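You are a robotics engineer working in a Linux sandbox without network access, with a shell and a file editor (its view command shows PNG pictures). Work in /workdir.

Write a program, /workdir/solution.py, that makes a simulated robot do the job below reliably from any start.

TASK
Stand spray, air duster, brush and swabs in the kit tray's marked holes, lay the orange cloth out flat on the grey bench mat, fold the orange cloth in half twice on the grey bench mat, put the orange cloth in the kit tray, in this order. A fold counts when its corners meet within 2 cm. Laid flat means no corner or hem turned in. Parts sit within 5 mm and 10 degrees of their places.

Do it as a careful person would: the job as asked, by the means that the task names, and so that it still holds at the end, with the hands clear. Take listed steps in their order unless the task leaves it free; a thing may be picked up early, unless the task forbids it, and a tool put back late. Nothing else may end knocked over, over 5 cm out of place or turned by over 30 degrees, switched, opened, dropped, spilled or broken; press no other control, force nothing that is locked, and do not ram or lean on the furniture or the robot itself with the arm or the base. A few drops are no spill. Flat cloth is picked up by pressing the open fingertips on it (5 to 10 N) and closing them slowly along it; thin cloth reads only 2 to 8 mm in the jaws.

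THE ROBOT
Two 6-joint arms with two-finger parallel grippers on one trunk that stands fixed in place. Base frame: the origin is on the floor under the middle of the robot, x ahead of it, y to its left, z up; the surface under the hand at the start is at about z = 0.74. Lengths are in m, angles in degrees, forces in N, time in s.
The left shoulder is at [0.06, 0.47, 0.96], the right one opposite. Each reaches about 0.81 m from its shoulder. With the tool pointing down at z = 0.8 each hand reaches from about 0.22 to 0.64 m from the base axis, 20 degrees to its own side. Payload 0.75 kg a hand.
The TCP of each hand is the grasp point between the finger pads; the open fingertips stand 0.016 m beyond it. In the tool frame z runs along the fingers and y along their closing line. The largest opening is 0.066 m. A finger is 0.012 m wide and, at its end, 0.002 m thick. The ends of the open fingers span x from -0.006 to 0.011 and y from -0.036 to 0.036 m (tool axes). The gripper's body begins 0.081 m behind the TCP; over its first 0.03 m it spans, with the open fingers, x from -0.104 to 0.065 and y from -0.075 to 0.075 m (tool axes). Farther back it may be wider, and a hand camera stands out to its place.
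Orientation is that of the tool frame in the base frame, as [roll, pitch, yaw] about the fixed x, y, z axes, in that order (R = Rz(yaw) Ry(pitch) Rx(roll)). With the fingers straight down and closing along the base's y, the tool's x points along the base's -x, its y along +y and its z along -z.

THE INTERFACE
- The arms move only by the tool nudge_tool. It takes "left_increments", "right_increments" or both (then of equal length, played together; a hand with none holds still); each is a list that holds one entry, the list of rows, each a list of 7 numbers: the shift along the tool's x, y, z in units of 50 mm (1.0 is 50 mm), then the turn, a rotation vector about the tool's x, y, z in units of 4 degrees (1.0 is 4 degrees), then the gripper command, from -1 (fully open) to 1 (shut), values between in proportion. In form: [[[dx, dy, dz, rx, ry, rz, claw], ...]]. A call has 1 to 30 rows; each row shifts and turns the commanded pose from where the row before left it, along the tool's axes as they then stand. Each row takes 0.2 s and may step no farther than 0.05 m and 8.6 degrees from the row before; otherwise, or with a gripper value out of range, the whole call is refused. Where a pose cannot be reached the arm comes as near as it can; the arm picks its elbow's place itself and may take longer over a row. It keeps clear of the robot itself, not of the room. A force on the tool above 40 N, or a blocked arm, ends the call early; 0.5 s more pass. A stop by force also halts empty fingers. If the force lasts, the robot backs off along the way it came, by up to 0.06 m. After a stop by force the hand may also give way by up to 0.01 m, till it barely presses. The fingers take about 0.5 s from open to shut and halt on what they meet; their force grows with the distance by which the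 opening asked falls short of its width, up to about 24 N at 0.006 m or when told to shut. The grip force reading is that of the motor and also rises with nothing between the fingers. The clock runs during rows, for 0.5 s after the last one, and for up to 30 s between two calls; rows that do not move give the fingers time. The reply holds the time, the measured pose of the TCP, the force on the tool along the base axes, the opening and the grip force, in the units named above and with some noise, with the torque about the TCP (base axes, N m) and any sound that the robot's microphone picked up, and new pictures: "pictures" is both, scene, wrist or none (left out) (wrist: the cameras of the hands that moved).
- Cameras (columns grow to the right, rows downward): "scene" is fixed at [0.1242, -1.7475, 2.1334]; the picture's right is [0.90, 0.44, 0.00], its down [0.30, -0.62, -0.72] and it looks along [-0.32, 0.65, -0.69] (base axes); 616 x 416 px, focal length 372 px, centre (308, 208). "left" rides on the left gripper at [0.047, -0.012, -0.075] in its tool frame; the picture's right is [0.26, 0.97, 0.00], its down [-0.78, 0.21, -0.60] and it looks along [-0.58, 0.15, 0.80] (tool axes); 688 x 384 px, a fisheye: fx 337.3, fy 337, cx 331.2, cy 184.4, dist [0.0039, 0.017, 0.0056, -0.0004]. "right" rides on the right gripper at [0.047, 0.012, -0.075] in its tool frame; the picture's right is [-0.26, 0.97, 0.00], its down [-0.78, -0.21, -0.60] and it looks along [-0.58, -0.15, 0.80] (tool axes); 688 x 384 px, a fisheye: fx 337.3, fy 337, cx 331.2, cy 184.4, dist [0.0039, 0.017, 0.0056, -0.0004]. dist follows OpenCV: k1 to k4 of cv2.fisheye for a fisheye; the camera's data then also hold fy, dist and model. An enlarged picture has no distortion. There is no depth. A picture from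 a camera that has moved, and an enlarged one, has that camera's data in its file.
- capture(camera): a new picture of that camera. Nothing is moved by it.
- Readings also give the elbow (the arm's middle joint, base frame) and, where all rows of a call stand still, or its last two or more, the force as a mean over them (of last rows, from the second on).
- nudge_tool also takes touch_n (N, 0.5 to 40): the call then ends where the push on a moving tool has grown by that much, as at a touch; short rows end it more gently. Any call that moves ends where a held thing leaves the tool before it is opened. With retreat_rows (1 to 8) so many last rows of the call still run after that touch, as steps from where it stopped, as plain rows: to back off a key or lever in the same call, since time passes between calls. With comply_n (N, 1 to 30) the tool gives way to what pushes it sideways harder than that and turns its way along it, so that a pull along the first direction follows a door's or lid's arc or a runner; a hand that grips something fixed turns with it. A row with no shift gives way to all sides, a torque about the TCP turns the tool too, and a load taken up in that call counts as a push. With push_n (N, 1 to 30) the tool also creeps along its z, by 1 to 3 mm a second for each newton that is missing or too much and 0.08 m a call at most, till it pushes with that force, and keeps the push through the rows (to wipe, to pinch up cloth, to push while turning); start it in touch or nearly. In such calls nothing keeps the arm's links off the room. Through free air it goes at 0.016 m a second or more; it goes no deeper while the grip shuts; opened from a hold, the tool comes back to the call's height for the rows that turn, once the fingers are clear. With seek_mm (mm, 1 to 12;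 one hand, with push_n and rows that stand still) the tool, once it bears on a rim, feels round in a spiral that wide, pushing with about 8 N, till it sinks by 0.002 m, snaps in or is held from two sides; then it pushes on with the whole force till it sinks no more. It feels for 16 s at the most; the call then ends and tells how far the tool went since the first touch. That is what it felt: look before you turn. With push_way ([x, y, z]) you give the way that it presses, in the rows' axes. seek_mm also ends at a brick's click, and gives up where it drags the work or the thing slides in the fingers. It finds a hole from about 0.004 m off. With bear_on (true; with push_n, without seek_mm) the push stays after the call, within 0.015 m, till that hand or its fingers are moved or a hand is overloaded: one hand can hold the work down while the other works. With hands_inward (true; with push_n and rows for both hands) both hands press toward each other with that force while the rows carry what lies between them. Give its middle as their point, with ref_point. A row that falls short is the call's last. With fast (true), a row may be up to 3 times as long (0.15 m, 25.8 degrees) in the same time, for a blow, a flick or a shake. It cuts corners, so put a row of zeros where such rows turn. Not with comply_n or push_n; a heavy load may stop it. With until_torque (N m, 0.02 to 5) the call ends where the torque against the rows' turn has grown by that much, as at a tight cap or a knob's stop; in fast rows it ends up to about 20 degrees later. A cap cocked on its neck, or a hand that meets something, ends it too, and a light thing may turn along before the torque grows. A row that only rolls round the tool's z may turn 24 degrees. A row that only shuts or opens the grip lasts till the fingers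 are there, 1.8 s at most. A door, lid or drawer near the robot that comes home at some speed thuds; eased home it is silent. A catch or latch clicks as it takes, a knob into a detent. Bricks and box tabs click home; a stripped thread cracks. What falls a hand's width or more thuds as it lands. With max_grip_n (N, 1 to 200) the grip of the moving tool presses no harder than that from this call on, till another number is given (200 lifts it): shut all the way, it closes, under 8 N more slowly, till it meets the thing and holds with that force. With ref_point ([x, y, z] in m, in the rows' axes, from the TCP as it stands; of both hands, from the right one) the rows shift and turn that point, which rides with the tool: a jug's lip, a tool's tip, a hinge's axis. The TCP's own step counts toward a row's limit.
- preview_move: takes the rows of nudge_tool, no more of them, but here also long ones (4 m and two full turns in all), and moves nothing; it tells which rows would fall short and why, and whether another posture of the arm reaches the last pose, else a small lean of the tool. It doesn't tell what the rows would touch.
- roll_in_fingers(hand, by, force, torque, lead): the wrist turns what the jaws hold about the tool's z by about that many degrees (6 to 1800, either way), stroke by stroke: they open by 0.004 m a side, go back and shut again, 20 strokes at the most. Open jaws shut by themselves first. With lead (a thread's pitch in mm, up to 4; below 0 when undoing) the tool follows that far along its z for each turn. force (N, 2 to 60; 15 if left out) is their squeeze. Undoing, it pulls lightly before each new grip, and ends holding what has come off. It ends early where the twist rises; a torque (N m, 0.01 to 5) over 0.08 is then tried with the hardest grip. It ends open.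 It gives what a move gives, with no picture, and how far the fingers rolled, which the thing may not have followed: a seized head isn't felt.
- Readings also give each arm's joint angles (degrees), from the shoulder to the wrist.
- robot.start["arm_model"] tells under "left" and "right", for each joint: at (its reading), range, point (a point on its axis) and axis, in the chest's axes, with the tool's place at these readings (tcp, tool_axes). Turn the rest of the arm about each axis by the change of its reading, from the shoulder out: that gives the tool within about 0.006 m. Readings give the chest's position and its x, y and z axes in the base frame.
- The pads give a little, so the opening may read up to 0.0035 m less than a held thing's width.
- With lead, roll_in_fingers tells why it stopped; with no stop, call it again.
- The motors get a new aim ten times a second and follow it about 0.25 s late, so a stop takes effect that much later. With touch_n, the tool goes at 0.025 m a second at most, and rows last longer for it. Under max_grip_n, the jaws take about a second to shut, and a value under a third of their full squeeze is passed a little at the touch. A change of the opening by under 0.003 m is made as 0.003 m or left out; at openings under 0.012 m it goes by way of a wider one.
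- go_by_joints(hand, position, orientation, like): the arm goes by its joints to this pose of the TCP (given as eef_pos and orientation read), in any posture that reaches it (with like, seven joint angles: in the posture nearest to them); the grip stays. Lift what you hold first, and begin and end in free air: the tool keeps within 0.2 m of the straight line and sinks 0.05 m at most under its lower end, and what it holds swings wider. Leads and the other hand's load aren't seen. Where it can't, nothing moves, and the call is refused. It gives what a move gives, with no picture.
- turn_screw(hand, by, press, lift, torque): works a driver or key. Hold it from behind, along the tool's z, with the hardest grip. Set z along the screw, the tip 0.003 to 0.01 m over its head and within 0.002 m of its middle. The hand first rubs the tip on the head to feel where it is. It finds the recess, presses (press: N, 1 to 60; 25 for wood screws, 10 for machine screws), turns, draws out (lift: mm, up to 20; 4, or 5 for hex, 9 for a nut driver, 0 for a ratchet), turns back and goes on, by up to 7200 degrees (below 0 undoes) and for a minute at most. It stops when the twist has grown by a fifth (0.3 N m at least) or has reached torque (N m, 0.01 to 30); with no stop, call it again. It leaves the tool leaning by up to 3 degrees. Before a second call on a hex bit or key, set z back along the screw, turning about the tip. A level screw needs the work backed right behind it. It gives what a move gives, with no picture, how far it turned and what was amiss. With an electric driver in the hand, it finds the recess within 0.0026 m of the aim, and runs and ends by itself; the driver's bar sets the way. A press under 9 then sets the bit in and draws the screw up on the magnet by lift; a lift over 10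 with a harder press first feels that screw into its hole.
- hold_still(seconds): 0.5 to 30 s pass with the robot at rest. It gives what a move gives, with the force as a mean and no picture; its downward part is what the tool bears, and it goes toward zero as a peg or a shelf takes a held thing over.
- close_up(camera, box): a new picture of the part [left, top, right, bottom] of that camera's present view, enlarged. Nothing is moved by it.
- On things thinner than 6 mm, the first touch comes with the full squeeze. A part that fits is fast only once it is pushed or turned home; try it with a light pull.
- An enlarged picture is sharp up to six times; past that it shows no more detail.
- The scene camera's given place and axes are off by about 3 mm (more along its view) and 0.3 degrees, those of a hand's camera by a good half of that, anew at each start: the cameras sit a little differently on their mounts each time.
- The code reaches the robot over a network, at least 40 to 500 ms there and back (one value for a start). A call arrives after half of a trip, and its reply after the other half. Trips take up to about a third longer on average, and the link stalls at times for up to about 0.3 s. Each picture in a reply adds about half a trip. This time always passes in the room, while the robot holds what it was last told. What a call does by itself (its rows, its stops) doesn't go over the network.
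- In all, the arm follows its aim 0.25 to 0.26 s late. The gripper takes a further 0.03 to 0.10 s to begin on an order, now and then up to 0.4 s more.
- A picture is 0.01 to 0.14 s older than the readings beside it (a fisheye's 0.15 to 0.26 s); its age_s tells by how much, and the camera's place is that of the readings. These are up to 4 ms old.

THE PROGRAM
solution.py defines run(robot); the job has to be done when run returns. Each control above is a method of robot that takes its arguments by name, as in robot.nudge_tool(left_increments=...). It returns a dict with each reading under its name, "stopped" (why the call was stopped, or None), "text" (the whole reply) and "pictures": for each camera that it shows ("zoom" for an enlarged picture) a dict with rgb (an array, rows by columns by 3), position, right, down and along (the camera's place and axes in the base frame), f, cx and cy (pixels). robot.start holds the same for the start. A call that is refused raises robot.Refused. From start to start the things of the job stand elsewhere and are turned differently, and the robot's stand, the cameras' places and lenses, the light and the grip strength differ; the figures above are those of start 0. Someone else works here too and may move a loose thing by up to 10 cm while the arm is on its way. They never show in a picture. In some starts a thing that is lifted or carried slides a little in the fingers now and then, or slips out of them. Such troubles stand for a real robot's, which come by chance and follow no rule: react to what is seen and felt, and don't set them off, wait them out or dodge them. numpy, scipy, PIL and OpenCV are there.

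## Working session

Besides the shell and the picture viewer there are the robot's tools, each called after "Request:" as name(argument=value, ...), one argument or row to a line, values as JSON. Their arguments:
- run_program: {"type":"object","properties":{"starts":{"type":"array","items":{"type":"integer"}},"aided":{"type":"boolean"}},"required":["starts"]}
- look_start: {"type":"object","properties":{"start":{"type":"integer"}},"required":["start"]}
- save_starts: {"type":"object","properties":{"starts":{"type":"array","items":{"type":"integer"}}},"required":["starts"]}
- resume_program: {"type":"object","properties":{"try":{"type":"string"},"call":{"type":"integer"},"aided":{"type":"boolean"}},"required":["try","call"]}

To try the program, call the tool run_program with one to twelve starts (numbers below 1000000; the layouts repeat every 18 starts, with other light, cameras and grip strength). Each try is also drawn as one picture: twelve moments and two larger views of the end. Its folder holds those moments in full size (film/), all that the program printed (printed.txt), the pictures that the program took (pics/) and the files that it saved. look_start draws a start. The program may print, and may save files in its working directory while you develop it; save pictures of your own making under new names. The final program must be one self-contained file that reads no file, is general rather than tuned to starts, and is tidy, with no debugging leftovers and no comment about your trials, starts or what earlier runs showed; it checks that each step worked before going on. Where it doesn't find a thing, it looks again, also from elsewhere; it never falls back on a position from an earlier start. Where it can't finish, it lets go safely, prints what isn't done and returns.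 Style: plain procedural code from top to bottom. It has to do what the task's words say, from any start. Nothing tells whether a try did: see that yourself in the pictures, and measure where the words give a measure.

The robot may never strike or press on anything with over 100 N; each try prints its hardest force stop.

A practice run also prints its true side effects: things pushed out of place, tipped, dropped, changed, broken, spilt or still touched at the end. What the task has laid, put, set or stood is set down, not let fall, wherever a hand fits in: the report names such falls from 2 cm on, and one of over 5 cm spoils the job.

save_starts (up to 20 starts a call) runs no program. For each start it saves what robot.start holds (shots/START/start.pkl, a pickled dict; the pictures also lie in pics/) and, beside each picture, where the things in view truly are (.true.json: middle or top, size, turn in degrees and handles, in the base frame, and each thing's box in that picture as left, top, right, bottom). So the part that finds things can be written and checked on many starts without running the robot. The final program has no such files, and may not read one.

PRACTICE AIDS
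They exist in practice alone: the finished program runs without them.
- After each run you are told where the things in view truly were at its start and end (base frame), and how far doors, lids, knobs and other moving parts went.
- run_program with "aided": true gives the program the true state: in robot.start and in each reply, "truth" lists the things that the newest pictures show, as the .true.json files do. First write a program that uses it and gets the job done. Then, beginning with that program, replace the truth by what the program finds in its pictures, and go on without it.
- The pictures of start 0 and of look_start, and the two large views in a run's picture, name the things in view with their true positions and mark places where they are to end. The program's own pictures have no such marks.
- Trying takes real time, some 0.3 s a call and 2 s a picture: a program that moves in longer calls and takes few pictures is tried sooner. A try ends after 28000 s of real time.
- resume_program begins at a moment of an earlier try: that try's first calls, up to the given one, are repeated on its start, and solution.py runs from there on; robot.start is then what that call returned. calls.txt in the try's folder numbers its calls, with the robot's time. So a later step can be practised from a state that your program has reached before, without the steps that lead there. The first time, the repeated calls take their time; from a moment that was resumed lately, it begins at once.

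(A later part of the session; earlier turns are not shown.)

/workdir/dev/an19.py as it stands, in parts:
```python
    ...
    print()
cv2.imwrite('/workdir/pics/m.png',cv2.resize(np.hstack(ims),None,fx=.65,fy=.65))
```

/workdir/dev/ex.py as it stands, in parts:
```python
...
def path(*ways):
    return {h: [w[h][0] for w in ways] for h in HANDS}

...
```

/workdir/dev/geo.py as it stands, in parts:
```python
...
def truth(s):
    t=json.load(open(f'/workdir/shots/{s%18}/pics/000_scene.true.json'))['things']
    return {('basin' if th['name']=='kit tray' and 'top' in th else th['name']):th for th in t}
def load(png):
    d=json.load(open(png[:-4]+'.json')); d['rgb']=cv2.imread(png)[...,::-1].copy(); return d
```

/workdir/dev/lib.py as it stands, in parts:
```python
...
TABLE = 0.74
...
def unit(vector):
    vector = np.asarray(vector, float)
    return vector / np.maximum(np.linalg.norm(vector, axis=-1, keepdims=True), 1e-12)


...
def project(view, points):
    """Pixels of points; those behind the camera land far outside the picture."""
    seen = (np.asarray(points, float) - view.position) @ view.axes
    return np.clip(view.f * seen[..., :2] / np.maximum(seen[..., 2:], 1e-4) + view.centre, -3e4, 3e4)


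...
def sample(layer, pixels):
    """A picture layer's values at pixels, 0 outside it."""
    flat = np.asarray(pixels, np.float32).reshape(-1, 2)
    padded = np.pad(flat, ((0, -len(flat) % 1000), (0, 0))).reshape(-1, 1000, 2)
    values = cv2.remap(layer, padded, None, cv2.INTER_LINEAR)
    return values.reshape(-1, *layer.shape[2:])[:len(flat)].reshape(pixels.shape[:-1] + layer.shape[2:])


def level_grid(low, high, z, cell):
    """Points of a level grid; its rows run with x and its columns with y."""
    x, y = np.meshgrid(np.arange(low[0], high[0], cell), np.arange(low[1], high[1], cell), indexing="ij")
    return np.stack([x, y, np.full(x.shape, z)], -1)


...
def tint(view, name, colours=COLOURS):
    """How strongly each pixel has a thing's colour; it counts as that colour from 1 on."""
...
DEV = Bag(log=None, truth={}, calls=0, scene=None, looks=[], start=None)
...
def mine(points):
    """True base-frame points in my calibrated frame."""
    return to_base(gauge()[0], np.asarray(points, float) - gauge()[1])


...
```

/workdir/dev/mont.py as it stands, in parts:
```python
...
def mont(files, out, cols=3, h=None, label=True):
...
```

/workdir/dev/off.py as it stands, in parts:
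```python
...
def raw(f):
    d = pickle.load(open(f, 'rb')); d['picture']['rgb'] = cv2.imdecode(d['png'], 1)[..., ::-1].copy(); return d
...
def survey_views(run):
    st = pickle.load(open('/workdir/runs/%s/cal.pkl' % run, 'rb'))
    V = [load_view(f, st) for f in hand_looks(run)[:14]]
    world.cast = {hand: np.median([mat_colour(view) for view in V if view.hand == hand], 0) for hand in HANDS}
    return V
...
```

```bash
cd /workdir && cat dev/src/p40_things.py dev/src/p50_items.py
```

```text
# ---------------------------------------------------------------- finding the items
# An item's place is its foot and the direction of its axis.

# How far a place may shift and turn in a fit; each column is one way to do so.
STANDING = np.diag([0.02, 0.02, 1e-4, 1e-3, 1e-3, 1e-3])
LYING = np.diag([0.02, 0.02, 1e-3, 0.01, 0.01, 0.3])


def on_item(place, view, radius, heights, shares):
    """Points of a cylinder's visible side and their normals; shares of -1 and 1 are on its outline."""
    foot, axis = (np.asarray(part, float)[..., None, :] for part in place)
    toward = view.position - foot
    toward = toward - (toward * axis).sum(-1, keepdims=True) * axis
    edge = np.arccos(np.minimum(radius / np.maximum(norm(toward), 1e-6), 0.95))[..., None]
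    heights, shares = (values.reshape(-1, 1) for values in np.meshgrid(heights, shares))
    normals = np.cos(shares * edge) * unit(toward) + np.sin(shares * edge) * np.cross(axis, unit(toward))
    return foot + heights * axis + radius * normals, normals


def band_outline(name, place, view):
    """Points round the coloured band as the camera sees it, with outward normals and tangents."""
    item, axis = ITEMS[name], place[1]
    sides, outward = on_item(place, view, item.radius, np.linspace(*np.add(item.band, (0.004, -0.004)), 14), (-1, 1))
    ends, round_ = on_item(place, view, item.radius, item.band, np.linspace(-0.6, 0.6, 6))
    return (np.vstack([sides, ends]), np.vstack([outward, np.tile([-axis, axis], (6, 1))]),
            np.vstack([np.tile(axis, (len(sides), 1)), np.cross(axis, round_)]))


def likeness(name, places, views):
    """How many views' worth of the item's colour is seen where it would be, and not round about."""
    item, total = ITEMS[name], 0.0
    heights = np.linspace(item.band[0] + 0.003, item.dyed - 0.003, 8)
    for view in views:
        parts = [project(view, on_item(places, view, *part)[0]) for part in (
            (item.radius, heights, (-0.5, 0, 0.5)), (item.radius + 0.005, heights[1::2], (-1, 1)),
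            (item.radius, [item.band[0] - 0.008], (-0.3, 0.3)))]
        seen = [sample(view.clear, pixels) > 0.99 for pixels in parts]
        inside, beside, below = (sample(tint(view, name), pixels) > 1 for pixels in parts)
        length = np.minimum(norm(parts[0][..., 0, :] - parts[0][..., 7, :]) / 20, 1)
        total += length * (np.mean(seen[0] * (1.3 * inside - 0.3), -1) - np.mean(seen[1] & beside, -1)
                           - 0.3 * np.mean(seen[2] & below, -1))
    return total


def edge_strength(view, grid):
    return sum(abs(slope(sample(layer, grid).mean(2))) for layer in (view.light, view.blueness, view.greenness))


def shifted(name, place, change):
    middle = np.mean(ITEMS[name].band)
    axis = turn(change[3:]) @ place[1]
    return place[0] + middle * (place[1] - axis) + change[:3], axis


def fit_item(name, place, views, spread, reaches=(0.005, 0.0025, 0.0015)):
    """The place at which the band's outline fits the views, and how many points of it were found."""
    change, count = np.zeros(6), 0
    for index, reach in enumerate(reaches):
        found = []
        for view in views:
            points, normals, tangents = band_outline(name, shifted(name, place, spread @ change), view)
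            scale = view.f / norm(points.mean(0) - view.position)
            grid, _ = profiles(view, points, normals, max(2, round(reach * scale)), 1, tangents)
            colour = np.maximum(sample(tint(view, name), grid).mean(2), 0)
            if index == 0:
                good, pixels = peaks(-slope(colour, 2.0) * (np.roll(colour, 5, 1) > 1), grid, 0.12)
            else:
                outermost = (colour[:, :12].max(1) > 0.7)[:, None] & (np.roll(colour, -6, 1) + np.roll(colour, -10, 1) < 1.6)
                good, pixels = peaks(edge_strength(view, grid) * gaussian_filter1d(outermost * 1.0, 1.5), grid, 0.04)
            good &= (sample(view.clear, pixels) > 0.99) & (sample(view.clear, grid[:, 10:-10, 1]).mean(1) > 0.6)
            good &= norm(grid[:, 0, 1] - grid[:, -1, 1]) > 1
            if good.any():
                found.append((view, good, pixels[good], unit(grid[good, -1, 1] - grid[good, 0, 1])))

        def misses(guess):
            trial = shifted(name, place, spread @ guess)
            off = np.concatenate([((project(view, band_outline(name, trial, view)[0][good]) - pixels) * normals).sum(1)
                                  for view, good, pixels, normals in found]) / (600 * reach)
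            return np.r_[guess, np.sign(off) * np.sqrt(np.log1p(off ** 2))]

        if not found:
            return place, 0
        result = least_squares(misses, change, max_nfev=12)
        change, count = result.x, int((abs(result.fun[6:]) < 1.4).sum())
    return shifted(name, place, spread @ change), count


def cap_contrast(name, place, views):
    """How clear an outline there is where the item's cap would be, and a gap in the colour under it."""
    item, total = ITEMS[name], 0.0
    for view in views:
        points, normals = on_item(place, view, item.cap, item.height - np.linspace(0.004, 0.015, 5), (-1, 1))
        grid, _ = profiles(view, points, normals, 2, 1, np.tile(place[1], (len(points), 1)))
        edges = edge_strength(view, grid)
        gap = project(view, on_item(place, view, item.radius, [item.band[1] + 0.0025], (-0.3, 0, 0.3))[0])
        if min(sample(view.clear, grid).min(), sample(view.clear, gap).min()) > 0.99:
            total += np.minimum(edges[:, 8:-8].max(1) / 0.05, 1).mean() - (sample(tint(view, name), gap) > 1.5).mean()
    return total


def best_guess(name, views, level, axes, many):
    """The likeliest place with the middle of the item's colour at this level and one of these axes."""
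    item = ITEMS[name]
    reach = np.add(MAT_HALF, 0.1)
    points = to_base(world.mat, level_grid(-reach, reach, level, 0.004)).reshape(-1, 3)
    hits = 0
    for view in views:
        patches = cv2.blur(((tint(view, name) > 1) * view.clear).astype(np.float32), (7, 7))
        hits = hits + sample(patches, project(view, points))
    points = points[np.argsort(-hits)[:many]]
    axes = np.repeat(axes, many, 0)
    feet = np.tile(points, (len(axes) // many, 1)) - axes * (item.band[0] + item.dyed) / 2
    scores = likeness(name, (feet, axes), views)
    return scores.max(), (feet[scores.argmax()], axes[scores.argmax()])


def find_item(name, views):
    """The item's place, standing or lying, as the views show it, or None."""
    item = ITEMS[name]
    middle = (item.band[0] + item.dyed) / 2
    upright, place = best_guess(name, views, TABLE + middle, [UP], 1500)
    fallen, (foot, axis) = best_guess(name, views, TABLE + item.radius, [heading(a) for a in range(0, 180, 12)], 150)
    if max(upright, fallen) < 0.4:
        return None
    if upright > 0.85 * fallen:
        place, count = fit_item(name, place, views, STANDING)
        return place if count >= 12 else None
    fits = [fit_item(name, guess, views, LYING)
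            for guess in ((foot, axis), (foot + 2 * middle * axis, -axis))]
    place, count = max(fits, key=lambda fit: cap_contrast(name, fit[0], views))
    return place if count >= 12 else None


def find_in_fingers(name, view, place):
    """The place of an item that may have slid or pivoted between the pads since it had this one, or None."""
    item, (position, axes), (foot, axis) = ITEMS[name], true_pose(view.hand, *view.tool), place
    hinge = axes[:, 1]
    pad = foot + axis * ((position - foot) @ axis)
    slides, swings, leans = (values.ravel() for values in np.meshgrid(
        np.arange(-0.04, 0.03, 0.0015), np.arange(-0.7, 0.7, 0.025), np.arange(-0.05, 0.051, 0.025)))
    ways = unit(np.cos(swings)[:, None] * axis + np.sin(swings)[:, None] * np.cross(hinge, axis) + leans[:, None] * hinge)
    feet = pad + ways * ((foot - pad) @ axis + slides)[:, None]
    whole = Bag(**{**vars(view), "clear": np.ones_like(view.clear), "tints": {}})
    colour = tint(whole, name, HELD_COLOURS)

    def coloured(radius, heights, shares):
        pixels = project(view, on_item((feet, ways), view, radius, heights, shares)[0])
        return (sample(colour, pixels) > 1).mean(1)

    lower_half = np.linspace(item.band[0] + 0.002, 0.045, 4)
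    scores = (0.7 * coloured(item.radius, np.linspace(item.band[0] + 0.002, item.band[1] - 0.002, 8), (-0.5, 0.5))
              + 0.3 * coloured(item.radius - 0.002, lower_half, (-1, 1))
              - 0.3 * coloured(item.radius + 0.002, lower_half, (-1, 1))
              + 0.5 * coloured(item.radius, np.add(item.band, (0.001, -0.001)), (-0.4, 0, 0.4))
              - 0.5 * coloured(item.radius, np.add(item.band, (-0.0015, 0.0015)), (-0.4, 0, 0.4))
              - 0.15 * abs(swings) - 4 * abs(slides) - 0.5 * abs(leans))
    foot, axis = feet[scores.argmax()], ways[scores.argmax()]
    lever, across = foot + axis * np.mean(item.band) - pad, np.cross(hinge, axis)
    spread = np.column_stack([np.r_[0.005 * axis, 0, 0, 0], np.r_[0.001 * across, 0, 0, 0], np.r_[0.001 * hinge, 0, 0, 0],
                              0.1 * np.r_[np.cross(hinge, lever), hinge], 0.012 * np.r_[np.cross(across, lever), across],
                              np.zeros(6)])
    place, count = fit_item(name, (foot, axis), [whole], spread, (0.003, 0.003, 0.0015))
    log("fingers", scores.max(), slides[scores.argmax()], swings[scores.argmax()], leans[scores.argmax()], count)  #DEV
    return place if scores.max() > 1.05 and count >= 14 else None


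# ---------------------------------------------------------------- standing the items in the tray

PAD = np.array([0.003, 0.0, 0.0])
CAMERA = np.array([0.047, 0.0, -0.075])
BACK_OFF = 0.085
LEAN = 6.0
STOCK_LOOKS = [(0.34, 0.16, 1.05, 0, 5, 0), (0.40, 0.32, 1.02, -55, 8, 0)]


def take_stock(views):
    """Notes where the cloth and the loose items are."""
    map_heap(views)
    for name in ITEMS.keys() - world.filled:
        place = find_item(name, views)
        world.places.pop(name, None)
        if place is not None:
            world.places[name] = place
        log("stock", name, place)  #DEV


def look_round(places):
    views = []
    for place in places:
        goals = {hand: mirrored(hand, *place) for hand in HANDS}
        move({hand: [(at_height(pose(hand)[0], max(pose(hand)[0][2], 0.93)), pose(hand)[1]), goals[hand]]
              for hand in HANDS}, 0.045, rest=1)
        views += [look(hand) for hand in HANDS]
    return views


def search_items():
    """Looks round until every item that is still to be placed has been found."""
    views = []
    for places in (STOCK_LOOKS, SURVEY[1:5], SECOND_SURVEY):
        views += look_round(places)
        take_stock(views)
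        if len(world.places) == len(ITEMS):
            return


def hole_point(name, z=RACK_TOP):
    return to_base(world.tray, (HOLE_X, HOLES[name][0], z))


def jaw_gap(name):
    return min(2 * max(ITEMS[name].radius, ITEMS[name].cap) + 0.024, OPEN)


def backed_off(goal, distance=BACK_OFF):
    return goal[0] - distance * unit(goal[1][:, 2] - UP), goal[1]


def in_tool(goal, place):
    return goal[1].T @ (place[0] - goal[0]), goal[1].T @ place[1]


def in_base(goal, hold):
    return goal[0] + goal[1] @ hold[0], goal[1] @ hold[1]


def held_place(hand):
    return in_base(pose(hand), world.held[hand])


def upright_pose(hold, foot, yaw, lean=(0, 0, 0)):
    """The tool's pose that has a held item upright, or leaning (way and degrees), with its foot at a point."""
    axis = tool(yaw) @ hold[1]
    axes = turn(unit(np.cross(axis, UP)) * np.arccos(np.clip(axis[2], -1, 1))) @ tool(yaw)
    axes = turn(np.cross(UP, np.radians(lean))) @ axes
    return foot - axes @ hold[0], axes


def merit(hand, name, goal, lift=0.07):
    """How good a pose at an item is, for room round the hand and for reach; below 0 it won't do."""
    poses = [goal, backed_off(goal), (goal[0] + UP * lift, goal[1])]
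    reach = min(ease(hand, *each) for each in poses)
    if reach < 1.5 or abs(tool_angles(hand, goal[1])[0] + 45 * SIDE[hand]) > 170:
        return -1.0
    cloud = swept(hand_points(jaw_gap(name)), between(hand, goal, poses[1], np.linspace(0, 1, 6)))
    gap = min(room(cloud, name, cloth=False).min(), cloth_distance(cloud).min() + 0.006, cloud[..., 2].min() - TABLE + 0.006)
    return -1.0 if gap < 0.004 else min(gap / 0.018, 1) + 0.5 * min(reach / 10, 1)


def grips(hand, name):
    """Poses at which a hand can grip an item, with their merits, the best first."""
    foot, axis = world.places[name]
    point = foot + axis * ITEMS[name].grip
    if axis[2] > 0.7:
        outward = bearing(point - SHOULDER[hand])
        options = [(tool(outward + swing, pitch), abs(pitch - 27) / 60 + abs(swing) / 300)
                   for pitch in (18, 27, 36, 45, 54) for swing in range(-180, 180, 15)]
    else:
        point = at_height(foot + axis * 0.05, max(point[2], TABLE + 0.0195))
        options = [(tool(bearing(way * axis), -way * pitch), cost)
                   for way, pitch, cost in ((1, 36, 0), (1, 29, 0.1), (-1, 48, 0.2), (-1, 42, 0.3))]
    rated = []
    for axes, cost in options:
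        goal = point - axes @ PAD, axes
        value = merit(hand, name, goal)
        if value > 0:
            sight = np.linspace(goal[0] + axes @ CAMERA, foot + 0.015 * axis, 12)
            rated.append((value - cost - 0.4 * (room(sight, name, cloth=False).min() < 0.008), goal))
    return sorted(rated, key=lambda option: -option[0])


def best_yaw(hand, name, hold, foot, yaws, lift=0.0):
    """The merit of the best yaw for setting a held item down at a point, and that yaw."""
    return max((merit(hand, name, upright_pose(hold, foot, yaw), lift) - 0.001 * rank, yaw) for rank, yaw in enumerate(yaws))


def hole_yaw(name, hold):
    return best_yaw("right", name, hold, hole_point(name, TRAY_FLOOR), (75, 60, 90, 45, 105, 30, 15, 0), 0.06)


def grip_for_hole(name):
    """The right hand's best grip with which the item can go straight into its hole, or None."""
    fits = {}
    for _, goal in grips("right", name) if world.places[name][1][2] > 0.7 else ():
        pitch = round(tool_angles("right", goal[1])[1])
        if pitch not in fits:
            fits[pitch] = pitch <= 45 and hole_yaw(name, in_tool(goal, world.places[name]))[0] > 0
        if fits[pitch]:
            return goal
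    return None


def free_spot(hand, name, hold):
    """A place on the mat to stand a held item where the right hand can take it, and the yaw for it."""
    spots = to_base(world.mat, level_grid(0.03 - np.array(MAT_HALF), np.subtract(MAT_HALF, 0.03), TABLE, 0.02)).reshape(-1, 3)
    gaps = np.minimum(room(spots + UP * 0.01, name), room(spots + UP * 0.08, name)) - ITEMS[name].radius
    far = np.maximum(*(norm((spots - SHOULDER[each])[:, :2]) for each in (hand, "right")))
    order = np.argsort(np.maximum(far, 0.55) - 2 * np.minimum(gaps, 0.04) + 0.02 * norm(spots - pose(hand)[0]))
    known = world.places[name]
    try:
        for handy, spot in product((True, False), spots[order][gaps[order] > 0.015][:60]):
            outward = bearing(spot - SHOULDER[hand])
            value, yaw = best_yaw(hand, name, hold, spot, [outward + swing for swing in (0, 30, -30, 60, -60, 120, -120, 180)], 0.06)
            world.places[name] = spot, UP
            if value > 0 and (not handy or grip_for_hole(name)):
                return spot, yaw
        raise Failed("there is no free place on the mat for the " + name)
    finally:
        world.places[name] = known


def holds_item(hand, name):
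    item = ITEMS[name]
    return 2 * min(item.radius, item.cap) - 0.006 < opening(hand) < 2 * max(item.radius, item.cap) + 0.004


def pick_item(hand, name, goal):
    """Grips an item, aiming anew just before. Returns whether it is held."""
    place = world.places[name]
    world.jaws[hand] = jaw_gap(name)
    if travel(hand, backed_off(goal)):
        return False
    for stage in (backed_off(goal), backed_off(goal, 0.04)):
        if move({hand: [(stage[0] + world.places[name][0] - place[0], stage[1])]}, 0.02, rest=1):
            return False
        view = look(hand, NEAR)
        seen, count = fit_item(name, world.places[name], [view], STANDING if place[1][2] > 0.7 else LYING)
        log("aim", name, count, likeness(name, seen, [view]), (seen[0] - world.places[name][0]) * 1000)  #DEV
        if count < 12 or norm(seen[0] - place[0]) > 0.01:
            return False
        world.places[name] = seen
    goal = goal[0] + seen[0] - place[0], goal[1]
    if move({hand: [goal]}, 0.012):
        return False
    move({hand: [(goal[0] + (goal[0] - pose(hand)[0]) * [1, 1, 0], goal[1])]})
    set_jaws({hand: 2 * ITEMS[name].radius - 0.008}, rows=5)
    set_jaws({hand: 0.0})
    log("gripped", name, opening(hand), world.reply[hand + "_grip_force"], (pose(hand)[0] - goal[0]) * 1000)  #DEV
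    if not holds_item(hand, name):
        return False
    foot, axis = in_tool(pose(hand), seen)
    world.held[hand] = world.grasp = foot * [1, 0, 1], unit(axis * [1, 0, 1])
    return True


def let_go(hand, name):
    """Opens the jaws round an item and draws back from it."""
    world.held.pop(hand, None)
    world.jaws[hand] = opening(hand)
    set_jaws({hand: jaw_gap(name)}, rows=3)
    move({hand: [backed_off(pose(hand), 0.03), backed_off(pose(hand))]}, 0.015)


def check_hold(hand, name):
    """Looks at how the item sits in the fingers now. Returns the picture, or None if the item is gone."""
    for again in (False, True):
        if again:
            move({hand: [(pose(hand)[0] + 0.02 * UP, pose(hand)[1])]}, rest=1)
        if not holds_item(hand, name):
            return None
        view = look(hand, NEAR)
        place = find_in_fingers(name, view, in_base(pose(hand), world.grasp))
        if place is not None:
            log("hold", name, (in_tool(pose(hand), place)[0] - world.held[hand][0]) * 1000, np.degrees(in_tool(pose(hand), place)[1] - world.held[hand][1]))  #DEV
            world.held[hand] = in_tool(pose(hand), place)
            break
    outline = project(view, item_points(name, held_place(hand)))
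    cv2.fillConvexPoly(view.clear, cv2.convexHull(np.round(outline).astype(np.int32)), 0)
    return view


def carry(hand, name, foot, yaw):
    """Takes the held item's foot to a point. Returns a picture from there, or None if that fails."""
    if held_place(hand)[0][2] < TABLE + 0.025:
        position, axes = pose(hand)
        move({hand: [(position + UP * (0.04 if held_place(hand)[1][2] > 0.7 else 0.09), axes)]}, 0.015, rest=1)
        if check_hold(hand, name) is None:
            return None
    for _ in range(4):
        points = np.vstack([hand_points(opening(hand)), item_points(name, world.held[hand])])
        stopped = travel(hand, upright_pose(world.held[hand], foot, yaw), points, name, 0.03)
        view = check_hold(hand, name)
        if view is None or not stopped and norm(held_place(hand)[0] - foot - 0.008 * UP) < 0.022:
            return view
    return None


def guide(hand, yaw, foot, lean=(0, 0, 0)):
    """Brings the held item's foot down to a point, making up for how it trails. Returns the point to aim at."""
    aim = foot
    for height in (0.012, 0.005, 0.0):
        move({hand: [upright_pose(world.held[hand], aim + height * UP, yaw, lean)]}, 0.008)
        aim = aim + 0.8 * np.clip(foot - held_place(hand)[0], -0.005, 0.005) * [1, 1, 0]
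    return aim


def lower(hand, yaw, aim, floor, limit, lean=(0, 0, 0)):
    """Lowers the held item in small steps until its foot is down at the floor or the upward force is at the limit."""
    for _ in range(20):
        if force(hand)[2] > limit or held_place(hand)[0][2] < floor:
            break
        aim = aim - 0.0015 * UP
        move({hand: [upright_pose(world.held[hand], aim, yaw, lean)]})
    log("lowered", held_place(hand)[0] * 1000, (held_place(hand)[0] - aim) * 1000, force(hand), limit)  #DEV
    return aim


def stand_on_mat(hand, name):
    """Sets the held item down where the right hand can take it."""
    for _ in range(3):
        spot, yaw = free_spot(hand, name, world.held[hand])
        log("spot", spot, yaw)  #DEV
        if carry(hand, name, spot + 0.035 * UP, yaw) is not None:
            aim = guide(hand, yaw, spot + 0.006 * UP)
            lower(hand, yaw, aim, TABLE - 0.008, force(hand)[2] + 3)
            world.places[name] = at_height(held_place(hand)[0], TABLE), UP
            return True
        if not holds_item(hand, name):
            break
    return False


def refit_tray(view, name):
    """Corrects the tray's frame from a picture of an item's hole. Returns whether that hole is seen."""
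    shifts = level_grid((-0.02, -0.02), (0.0201, 0.0201), 0, 0.001).reshape(-1, 3)
    ring = np.array([heading(angle) for angle in range(0, 360, 12)])
    inner, outer = (project(view, hole_point(name) + shifts[:, None] + (HOLES[name][1] + gap) * ring)
                    for gap in (-0.0012, 0.0012))
    seen = np.minimum(sample(view.clear, inner), sample(view.clear, outer)) > 0.99
    dark = sample(view.grey, outer) < 0.75 * np.percentile(view.grey, 97)
    scores = (seen * dark * np.clip((sample(view.light, outer) - sample(view.light, inner)) / 0.25, -1, 1)).mean(1)
    log("hole", scores.max(), shifts[scores.argmax()] * 1000)  #DEV
    if scores.max() < 0.3:
        return False
    world.tray = world.tray + shifts[scores.argmax()]
    view.marks = []
    mark_rack(view, 6)
    if view.marks:
        adjust([view], 2, slice(37, 39), 2)
    for other in world.filled:
        world.places[other] = hole_point(other, TRAY_FLOOR), UP
    return True


def enter_hole(name, yaw, camera, side):
    """Lowers the item into its hole: straight, or leaning to a side, its low edge first. Returns whether it went in."""
    hand, way = "right", side * heading(yaw + 90)
    lean = LEAN * way
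    edge = ITEMS[name].radius * np.sin(np.radians(norm(lean)))
    aim = guide(hand, yaw, hole_point(name, RACK_TOP + edge + 0.004) - 0.0025 * way, lean)
    free = min(force(hand)[2], 1.0)
    if side:
        aim = lower(hand, yaw, aim, RACK_TOP - edge - 0.001, free + 2, lean) + 0.0035 * way - 0.003 * UP
        move({hand: [upright_pose(world.held[hand], aim + 0.003 * way + 0.002 * UP, yaw, lean),
                     upright_pose(world.held[hand], aim, yaw)]}, 0.002)
        aim = aim - 0.001 * way
    aim = lower(hand, yaw, aim, RACK_TOP - 0.008, free + (5 if side else 3))
    foot = held_place(hand)[0]
    if foot[2] < RACK_TOP - 0.008 and force(hand)[2] < free + 5:
        aim = aim + (TRAY_FLOOR + 0.006 - foot[2]) * UP
        move({hand: [upright_pose(world.held[hand], aim, yaw)]}, 0.004)
        lower(hand, yaw, aim, TRAY_FLOOR - 0.006, free + 5)
        if held_place(hand)[0][2] < TRAY_FLOOR + 0.008:
            return True
    elif not side and abs(foot[2] - RACK_TOP) < 0.008:
        # The foot rests on the rack, which tells how far from the camera it is.
        world.held[hand] = in_tool(pose(hand), (foot + (foot - camera) * (RACK_TOP - foot[2]) / (foot - camera)[2],
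                                                held_place(hand)[1]))
    move({hand: [upright_pose(world.held[hand], at_height(held_place(hand)[0], RACK_TOP + 0.03), yaw)]}, 0.008)
    return False


def stand_in_hole(name):
    """Puts the item that the right hand holds into its hole. Returns whether it went in."""
    hand = "right"
    for sides in ((0, 0, 1), (0, -1), (0, 1)):
        value, yaw = hole_yaw(name, world.held[hand])
        view = carry(hand, name, hole_point(name) + 0.035 * UP, yaw) if value > 0 else None
        if view is None or hole_yaw(name, world.held[hand])[0] < 0:
            return False
        if not refit_tray(view, name):
            continue
        camera = hole_point(name) + view.position - held_place(hand)[0]
        if any(enter_hole(name, yaw, camera, side) for side in sides):
            world.places[name] = hole_point(name, TRAY_FLOOR), UP
            return True
    return False


def stand_item(name):
    for _ in range(10):
        if name not in world.places:
            search_items()
        if name not in world.places:
            raise Failed("the " + name + " was not found")
        hand, goal = "right", grip_for_hole(name)
        direct = goal is not None
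        if not direct:
            options = sorted(((value, each, grip) for each in HANDS for value, grip in grips(each, name)[:8]), key=lambda option: -option[0])
            if not options:
                raise Failed("no hand can get at the " + name)
            _, hand, goal = options[0]
        log("plan", name, hand, direct, tool_angles(hand, goal[1]))  #DEV
        if pose(OTHER[hand])[0][1] * SIDE[OTHER[hand]] < 0.28:
            park(OTHER[hand])
        held = pick_item(hand, name, goal)
        if held and direct and stand_in_hole(name):
            let_go(hand, name)
            world.filled.add(name)
            return
        stood = held and holds_item(hand, name) and stand_on_mat(hand, name)
        let_go(hand, name)
        if not stood:
            search_items()
    raise Failed("the " + name + " could not be stood in its hole")
```

```bash
cd /workdir && ls runs/*/cal.pkl | tr '\n' ' '; grep -n "def plan_view" -A16 dev/src/p30_look.py; cat dev/mont.py | head -30; cat dev/build.py; python3 - <<'EOF'
import json,glob
for s in range(18):
    f=glob.glob('/workdir/shots/%d/pics/*scene.true.json'%s) or glob.glob('/workdir/shots/%d/*scene*.true.json'%s)
    d=json.load(open(f[0])); d=d if isinstance(d,list) else d.get('things',d)
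    c=[t for t in d if t['name']=='orange cloth'][0]; t=[t for t in d if t['name']=='kit tray' and 'centre' in t][0]
    print(s,[round(x,3) for x in t['centre'][:2]],[[round(x,3) for x in p] for p in c['own_corners']],c['lies_open'],c['top_z'])
EOF
```

```text
runs/004_start0/cal.pkl runs/004_start15/cal.pkl runs/004_start6/cal.pkl runs/006_start1/cal.pkl runs/006_start10/cal.pkl runs/006_start11/cal.pkl runs/006_start12/cal.pkl runs/006_start13/cal.pkl runs/006_start2/cal.pkl runs/006_start3/cal.pkl runs/006_start4/cal.pkl runs/006_start5/cal.pkl runs/006_start7/cal.pkl runs/006_start8/cal.pkl runs/006_start9/cal.pkl runs/008_start28/cal.pkl runs/008_start46/cal.pkl runs/008_start64/cal.pkl runs/018_start31/cal.pkl runs/018_start49/cal.pkl runs/018_start67/cal.pkl 261:def plan_view(views, low, high, z, cell, layer):
262-    """The mean of a layer over the views, seen from above, and where any view shows it."""
263-    grid = level_grid(low, high, z, cell)
264-    total, weight = np.zeros(grid.shape[:2], np.float32), np.zeros(grid.shape[:2], np.float32)
265-    for view in views:
266-        pixels = project(view, grid)
267-        share = (sample(view.clear, pixels) > 0.99) * (unit(view.position - grid)[..., 2] ** 6).astype(np.float32)
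268-        total += share * sample(layer(view), pixels)
269-        weight += share
270-    return grid, total / np.maximum(weight, 1e-6), weight > 1e-3
271-
272-
273-def tray_picture(local):
274-    """How bright the tray and the mat round it look from above, against the mat."""
275-    x, y = local[..., 0], local[..., 1]
276-    picture = np.where((abs(x) < TRAY_HALF[0]) & (abs(y) < TRAY_HALF[1]), 0.45, 1.0)
277-    for hole_y, radius in HOLES.values():
import sys, cv2, numpy as np, os
def mont(files, out, cols=3, h=None, label=True):
    ims=[]
    for f in files:
        im=cv2.imread(f) if isinstance(f,str) else f
        if h: im=cv2.resize(im,(int(im.shape[1]*h/im.shape[0]),h),interpolation=cv2.INTER_AREA if h<im.shape[0] else cv2.INTER_CUBIC)
        if label and isinstance(f,str): cv2.putText(im,os.path.basename(f)[:-4],(4,16),0,0.55,(0,0,255),2)
        ims.append(im)
    H=max(i.shape[0] for i in ims);W=max(i.shape[1] for i in ims)
    rows=(len(ims)+cols-1)//cols
    M=np.zeros((rows*H,cols*W,3),np.uint8)
    for k,i in enumerate(ims):
        M[k//cols*H:k//cols*H+i.shape[0],k%cols*W:k%cols*W+i.shape[1]]=i
    cv2.imwrite(out,M)
if __name__=='__main__':
    mont(sys.argv[4:],sys.argv[1],int(sys.argv[2]),int(sys.argv[3]) or None)
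import sys, glob, os
# build.py out [final] extra_files...
out=sys.argv[1]; final='final' in sys.argv
extra=[a for a in sys.argv[2:] if a!='final']
txt=''.join(open(f).read() for f in sorted(glob.glob('/workdir/dev/src/p*.py')))
if final:
    txt=''.join(l for l in txt.splitlines(True) if '#DEV' not in l).rstrip()+'\n'
else:
    txt+=open('/workdir/dev/devtools.py').read()
txt+=''.join('\n'+open(f).read() for f in extra)
compile(txt,out,'exec')
open(out,'w').write(txt)
0 [0.355, -0.29] [[0.341, 0.014, 0.764], [0.435, -0.032, 0.743], [0.41, -0.093, 0.793], [0.514, 0.125, 0.743]] 0.3 0.802
1 [0.355, -0.29] [[0.288, 0.024, 0.752], [0.365, -0.059, 0.742], [0.334, -0.094, 0.794], [0.448, 0.08, 0.743]] 0.27 0.806
2 [0.355, -0.34] [[0.348, -0.002, 0.768], [0.431, -0.07, 0.743], [0.466, -0.198, 0.763], [0.496, 0.08, 0.743]] 0.35 0.793
3 [0.405, -0.29] [[0.332, 0.03, 0.766], [0.433, -0.022, 0.743], [0.466, -0.143, 0.743], [0.5, 0.121, 0.743]] 0.32 0.794
4 [0.355, -0.29] [[0.348, 0.009, 0.767], [0.433, -0.053, 0.743], [0.527, -0.183, 0.748], [0.535, 0.1, 0.745]] 0.38 0.805
5 [0.355, -0.24] [[0.286, 0.101, 0.75], [0.356, 0.019, 0.742], [0.391, -0.102, 0.743], [0.456, 0.156, 0.743]] 0.34 0.805
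6 [0.405, -0.29] [[0.361, 0.016, 0.746], [0.441, -0.041, 0.743], [0.429, -0.088, 0.793], [0.532, 0.122, 0.743]] 0.29 0.807
7 [0.455, -0.29] [[0.362, -0.011, 0.766], [0.455, -0.037, 0.743], [0.509, -0.158, 0.743], [0.508, 0.126, 0.743]] 0.35 0.799
8 [0.355, -0.34] [[0.271, -0.049, 0.761], [0.366, -0.084, 0.743], [0.464, -0.183, 0.773], [0.426, 0.061, 0.743]] 0.34 0.805
9 [0.455, -0.29] [[0.425, -0.002, 0.769], [0.529, -0.041, 0.743], [0.587, -0.159, 0.743], [0.575, 0.112, 0.743]] 0.35 0.793
10 [0.355, -0.29] [[0.296, 0.049, 0.743], [0.389, 0.005, 0.743], [0.47, -0.102, 0.743], [0.463, 0.167, 0.743]] 0.35 0.797
11 [0.355, -0.19] [[0.272, 0.152, 0.75], [0.363, 0.085, 0.743], [0.35, 0.027, 0.777], [0.44, 0.232, 0.742]] 0.3 0.809
12 [0.405, -0.39] [[0.321, -0.07, 0.767], [0.424, -0.109, 0.743], [0.498, -0.231, 0.743], [0.48, 0.042, 0.743]] 0.36 0.804
13 [0.355, -0.29] [[0.327, 0.003, 0.77], [0.427, -0.042, 0.743], [0.493, -0.153, 0.778], [0.482, 0.118, 0.743]] 0.35 0.802
14 [0.355, -0.29] [[0.369, 0.032, 0.758], [0.451, -0.04, 0.743], [0.503, -0.17, 0.743], [0.545, 0.113, 0.743]] 0.36 0.808
15 [0.405, -0.19] [[0.308, 0.158, 0.745], [0.378, 0.067, 0.743], [0.352, 0.034, 0.775], [0.463, 0.199, 0.743]] 0.29 0.804
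16 [0.355, -0.24] [[0.312, 0.064, 0.768], [0.415, 0.025, 0.743], [0.481, -0.082, 0.745], [0.461, 0.175, 0.743]] 0.35 0.798
17 [0.355, -0.29] [[0.251, 0.003, 0.768], [0.343, -0.053, 0.743], [0.389, -0.182, 0.772], [0.429, 0.083, 0.743]] 0.35 0.795
```

```bash
cd /workdir && cat > dev/an21.py <<'EOF'
import sys; sys.path.insert(0,'/workdir/dev')
from off import *
ims=[]
for r in ['004_start0','006_start1','006_start2','006_start3','006_start4','006_start5','004_start6','006_start7','006_start8','006_start9','006_start10','006_start11','006_start12','006_start13','004_start15']:
    try: V=survey_views(r)
    except Exception as e: print(r,e); continue
    c=mine(DEV.truth['orange cloth']['own_corners']); m=c.mean(0)
    lo=m[:2]-0.2; hi=m[:2]+0.2
    grid=level_grid(lo,hi,TABLE+0.004,0.001)
    best=max(V,key=lambda v:(sample(v.clear,project(v,grid[::20,::20]))>0.99).mean()+0.5*unit(v.position-m)[2])
    im=sample(best.raw.astype(np.float32),project(best,grid))[...,::-1].astype(np.uint8).copy()
    seen=orange=0
    votes=0; n=0
    for v in V:
        px=project(v,grid); cl=sample(v.clear,px)>0.99; n=n+cl; votes=votes+(cl&(sample(tint(v,'cloth'),px)>1))
    mask=(votes/np.maximum(n,1)>0.85).astype(np.uint8)
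    cv2.drawContours(im,cv2.findContours(mask,cv2.RETR_EXTERNAL,cv2.CHAIN_APPROX_NONE)[0],-1,(0,255,0),1)
    im=np.ascontiguousarray(im[::-1,::-1])
    for k,p in enumerate(c):
        u=(int(400-(p[1]-lo[1])*1000),int(400-(p[0]-lo[0])*1000)); cv2.circle(im,u,3,(255,0,0),-1); cv2.putText(im,str(k),u,0,0.6,(255,0,0),2)
    cv2.putText(im,r,(4,16),0,0.5,(0,0,255),2); ims.append(im)
mont(ims,'/workdir/pics/m.png',5)
EOF
python3 dev/an21.py
```

```text
numpy/_core/fromnumeric.py:3860: RuntimeWarning: Mean of empty slice.
  return _methods._mean(a, axis=axis, dtype=dtype,
numpy/_core/_methods.py:144: RuntimeWarning: invalid value encountered in scalar divide
  ret = ret.dtype.type(ret / rcount)
Traceback (most recent call last):
  File "/workdir/dev/an21.py", line 7, in <module>
    c=mine(DEV.truth['orange cloth']['own_corners']); m=c.mean(0)
           ~~~~~~~~~^^^^^^^^^^^^^^^^
KeyError: 'orange cloth'
```

View /workdir/pics/m.png

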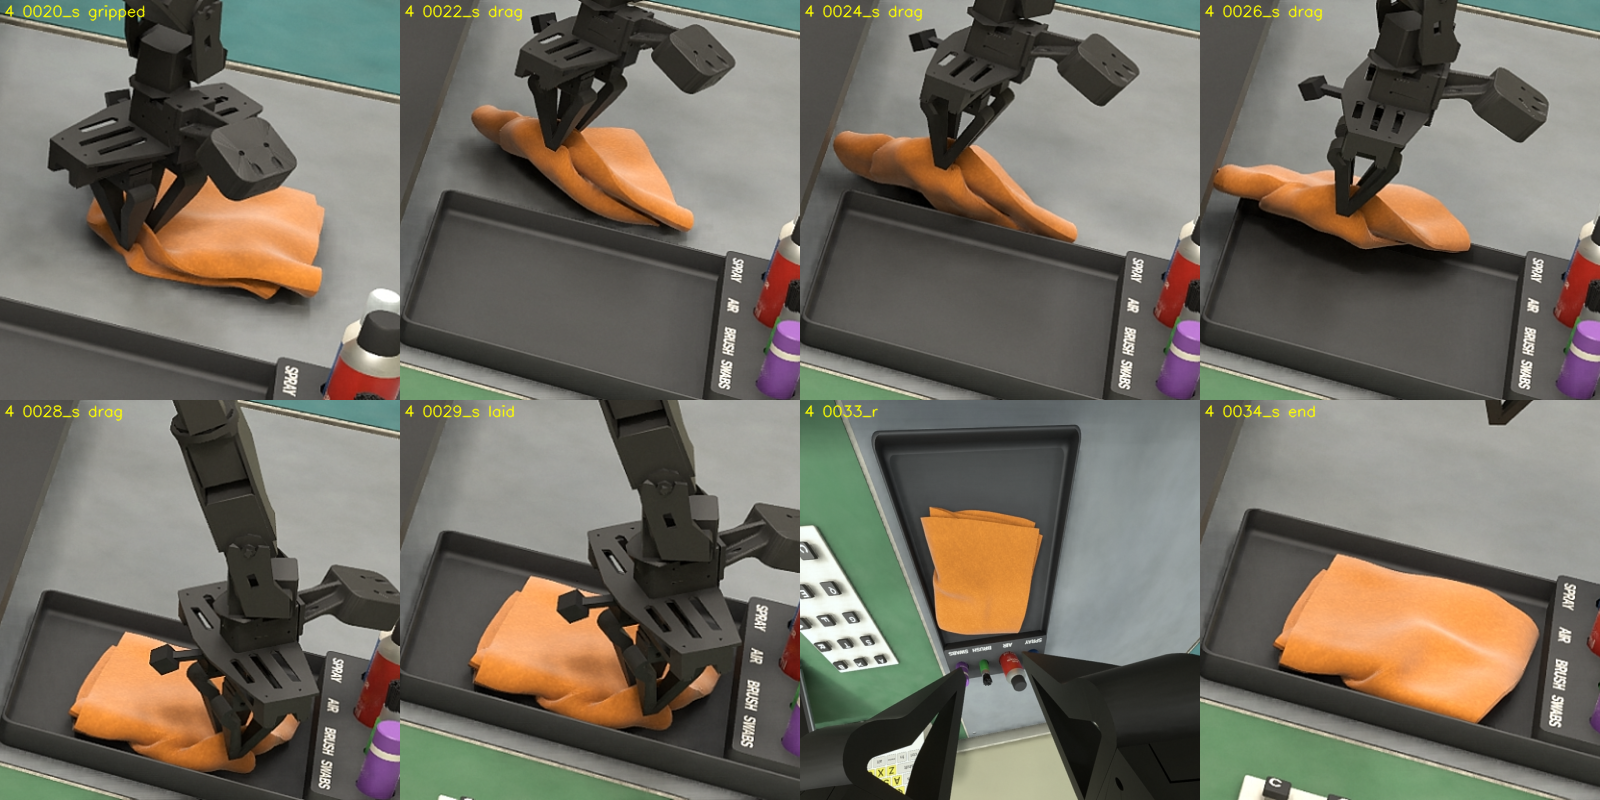

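```bash
cd /workdir && sed -i "s/'004_start0',//; s/'004_start6',//; s/,'004_start15'//; s/    c=mine(DEV.truth\['orange cloth'\]\['own_corners'\]); m=c.mean(0)/    if 'orange cloth' not in DEV.truth: print(r,'no truth'); continue\n    c=mine(DEV.truth['orange cloth']['own_corners']); m=c.mean(0)/" dev/an21.py && python3 dev/an21.py 2>&1 | tail -5
```

```text
(no output)
```

View /workdir/pics/m.png

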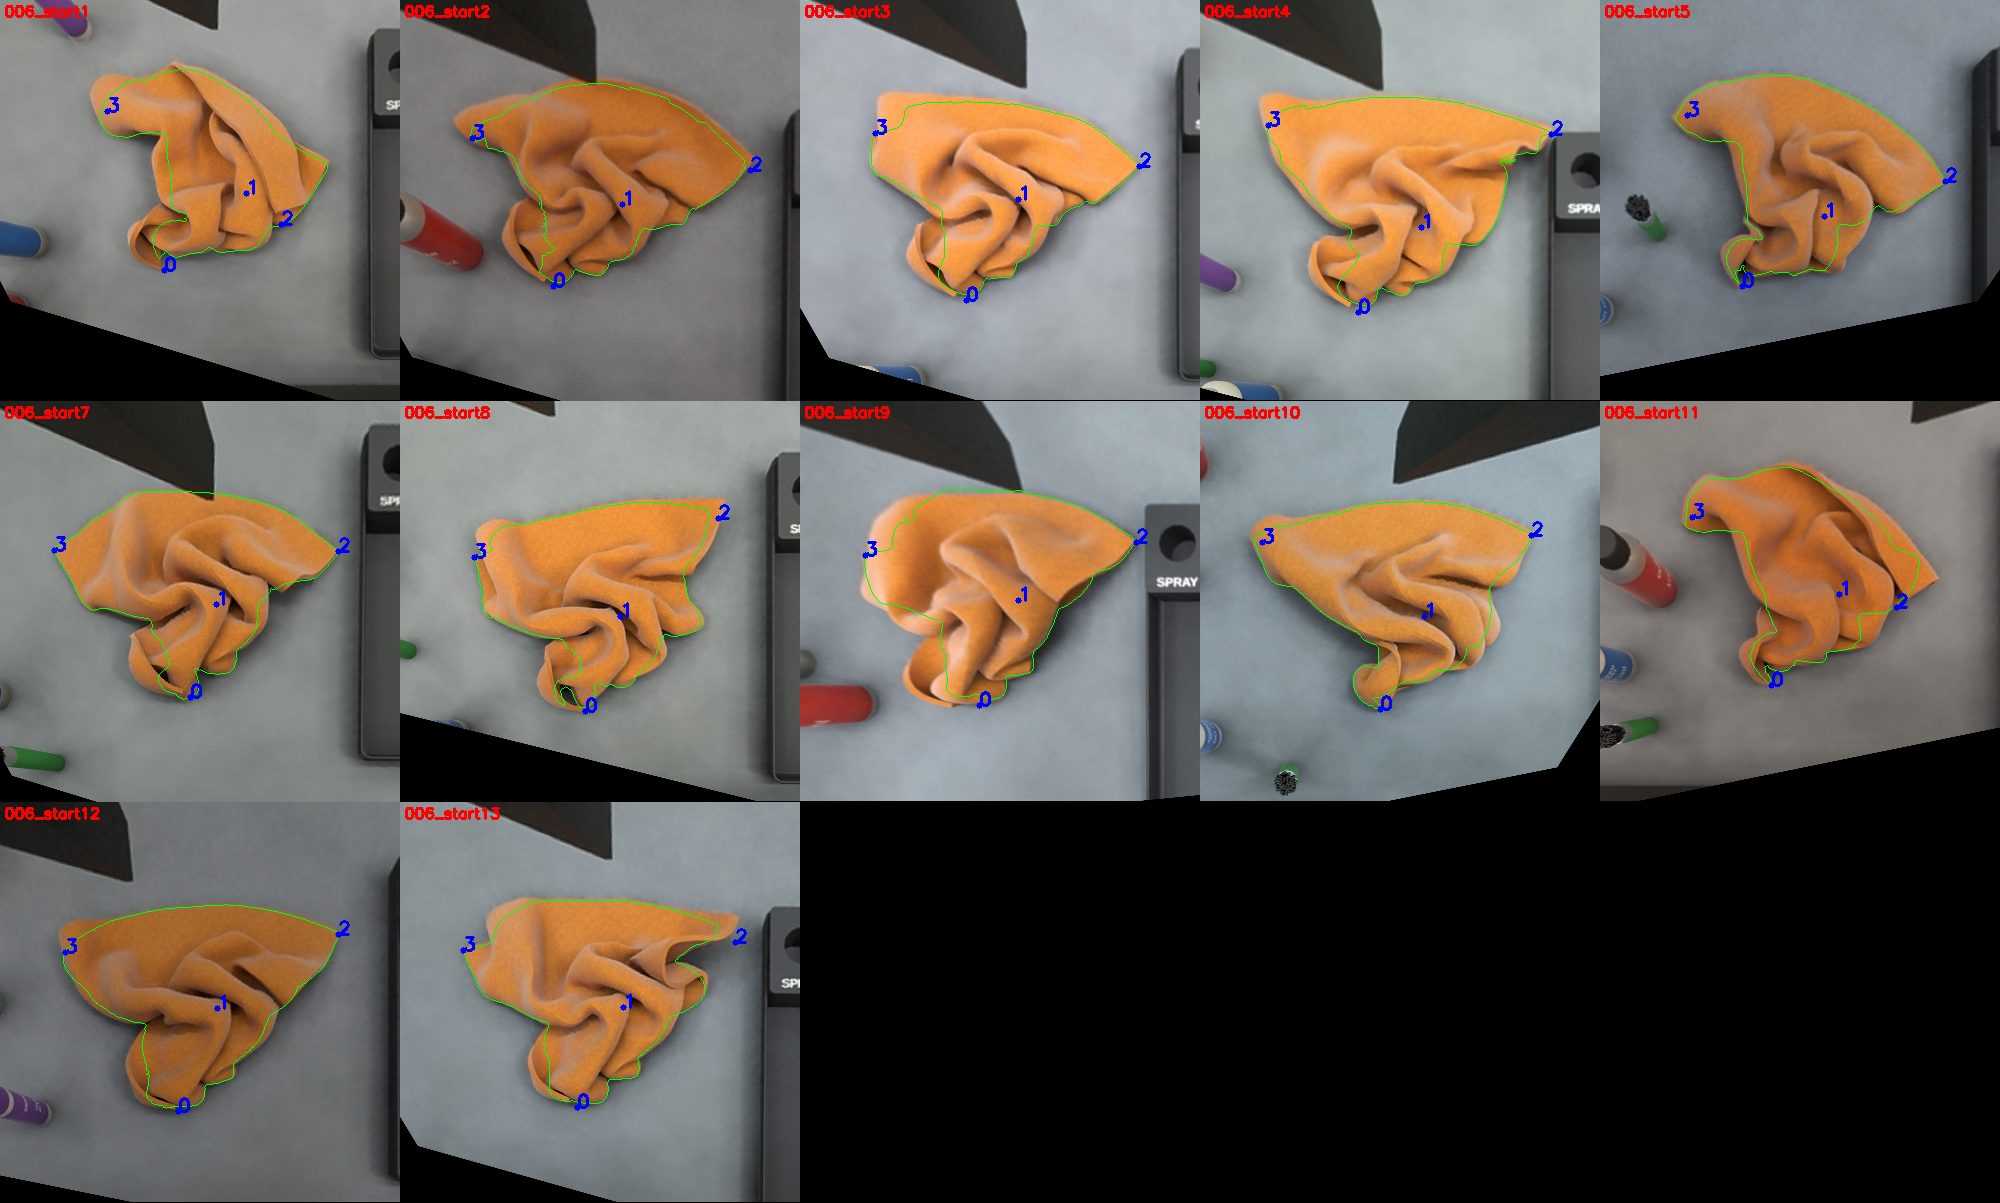

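```bash
cd /workdir && cat dev/e12.py; grep -v "^\[.*pinch" runs/032_start4/log.txt | cut -c1-220 | head -30; grep -l "" runs/0{18,26,27,28,29,30,31,32,33,35,37}_*/log.txt | wc -l
```

```text
def steps():
    k = int(os.path.basename(os.getcwd())[:3]) - 24
    world.robot.capture(camera='scene')
    c = corners(); log('corners', c)
    for hand, depth in (('left', (0.032, 0.045)[k]), ('right', (0.058, 0.045)[k])):
        edge = np.array([0.456, 0.10 * SIDE[hand], TABLE])
        R = sweep(hand, edge, heading(0), -90 * SIDE[hand], 10, depth, share=(0.5, 0.0)[k])
        p = tip(hand)
        move({hand: [tip_pose(p + [-0.02, 0, 0.07], R)]}, 0.015)
        state(hand, 'up')
        film(p + 0.04 * UP, 0.1, 'up')

def run(robot):
    resumed(robot)
    try:
        steps()
    except Failed as e:
        print('FAILED', e)
[6 324] before cloth [[0.266, -0.109, 0.745], [0.545, -0.133, 0.743], [0.602, 0.152, 0.745], [0.294, 0.195, 0.743]] 0.96 0.759
[6 324] pair [(array([0.314, 0.168, 0.74 ]), np.int64(-45), 0), (array([ 0.306, -0.092,  0.74 ]), np.int64(45), 0)] 1.7624
[13 338] STOP stopped in row 3 (left hand): the held thing left the tool; the commanded pose is now the measured one
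[20 349] round 0.2283 0.0117 0.125 False
[23 356] hang cloth [[0.609, -0.109, 1.02], [0.615, -0.134, 0.826], [0.643, 0.159, 0.79], [0.599, 0.171, 1.052]] 0.16 1.066
[30 367] smoothed [0.2997, 0.1759, 0.7438] [5.8, -4.1, 3.6]
[30 367] smoothed [0.2949, -0.121, 0.7414] [3.9, 3.8, 2.0]
[35 372] flat cloth [[0.261, -0.123, 0.745], [0.573, -0.137, 0.743], [0.59, 0.161, 0.747], [0.286, 0.187, 0.743]] 0.96 0.757
[35 372] sides [0.3109, 0.3123, 0.2985, 0.306] diagonals [0.4353, 0.4328] 0.96 0.757
[48 397] hang1 cloth [[0.493, -0.134, 0.769], [0.499, -0.132, 0.775], [0.521, 0.179, 0.772], [0.496, 0.18, 0.765]] 0.1 0.926
[55 413] fold1 cloth [[0.444, -0.134, 0.743], [0.452, -0.133, 0.746], [0.45, 0.182, 0.751], [0.449, 0.183, 0.744]] 0.5 0.773
[55 413] strip [0.3023, 0.0253, 0.74] [0.4633, 0.0245, 0.74] 0.161
[55 413] gap 0.0517 [np.float64(25.832113945057575), np.float64(9.417261076902346)]
[65 425] STOP stopped in row 2 (left hand): the held thing left the tool; the commanded pose is now the measured one
[66 427] STOP stopped in row 5 (right hand): the held thing left the tool; the commanded pose is now the measured one
[75 436] gripped cloth [[0.444, -0.127, 0.743], [0.451, -0.118, 0.745], [0.452, 0.171, 0.751], [0.45, 0.176, 0.744]] 0.46 0.777
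[78 443] hang2 cloth [[0.464, -0.064, 0.776], [0.475, -0.087, 0.805], [0.528, -0.075, 0.787], [0.525, -0.051, 0.762]] 0.13 0.933
[80 447] laid2 cloth [[0.425, -0.08, 0.743], [0.384, -0.093, 0.751], [0.443, -0.089, 0.745], [0.461, -0.068, 0.744]] 0.27 0.791
[86 455] fold2 cloth [[0.424, -0.08, 0.743], [0.383, -0.093, 0.751], [0.443, -0.09, 0.748], [0.461, -0.068, 0.744]] 0.29 0.775
14
```

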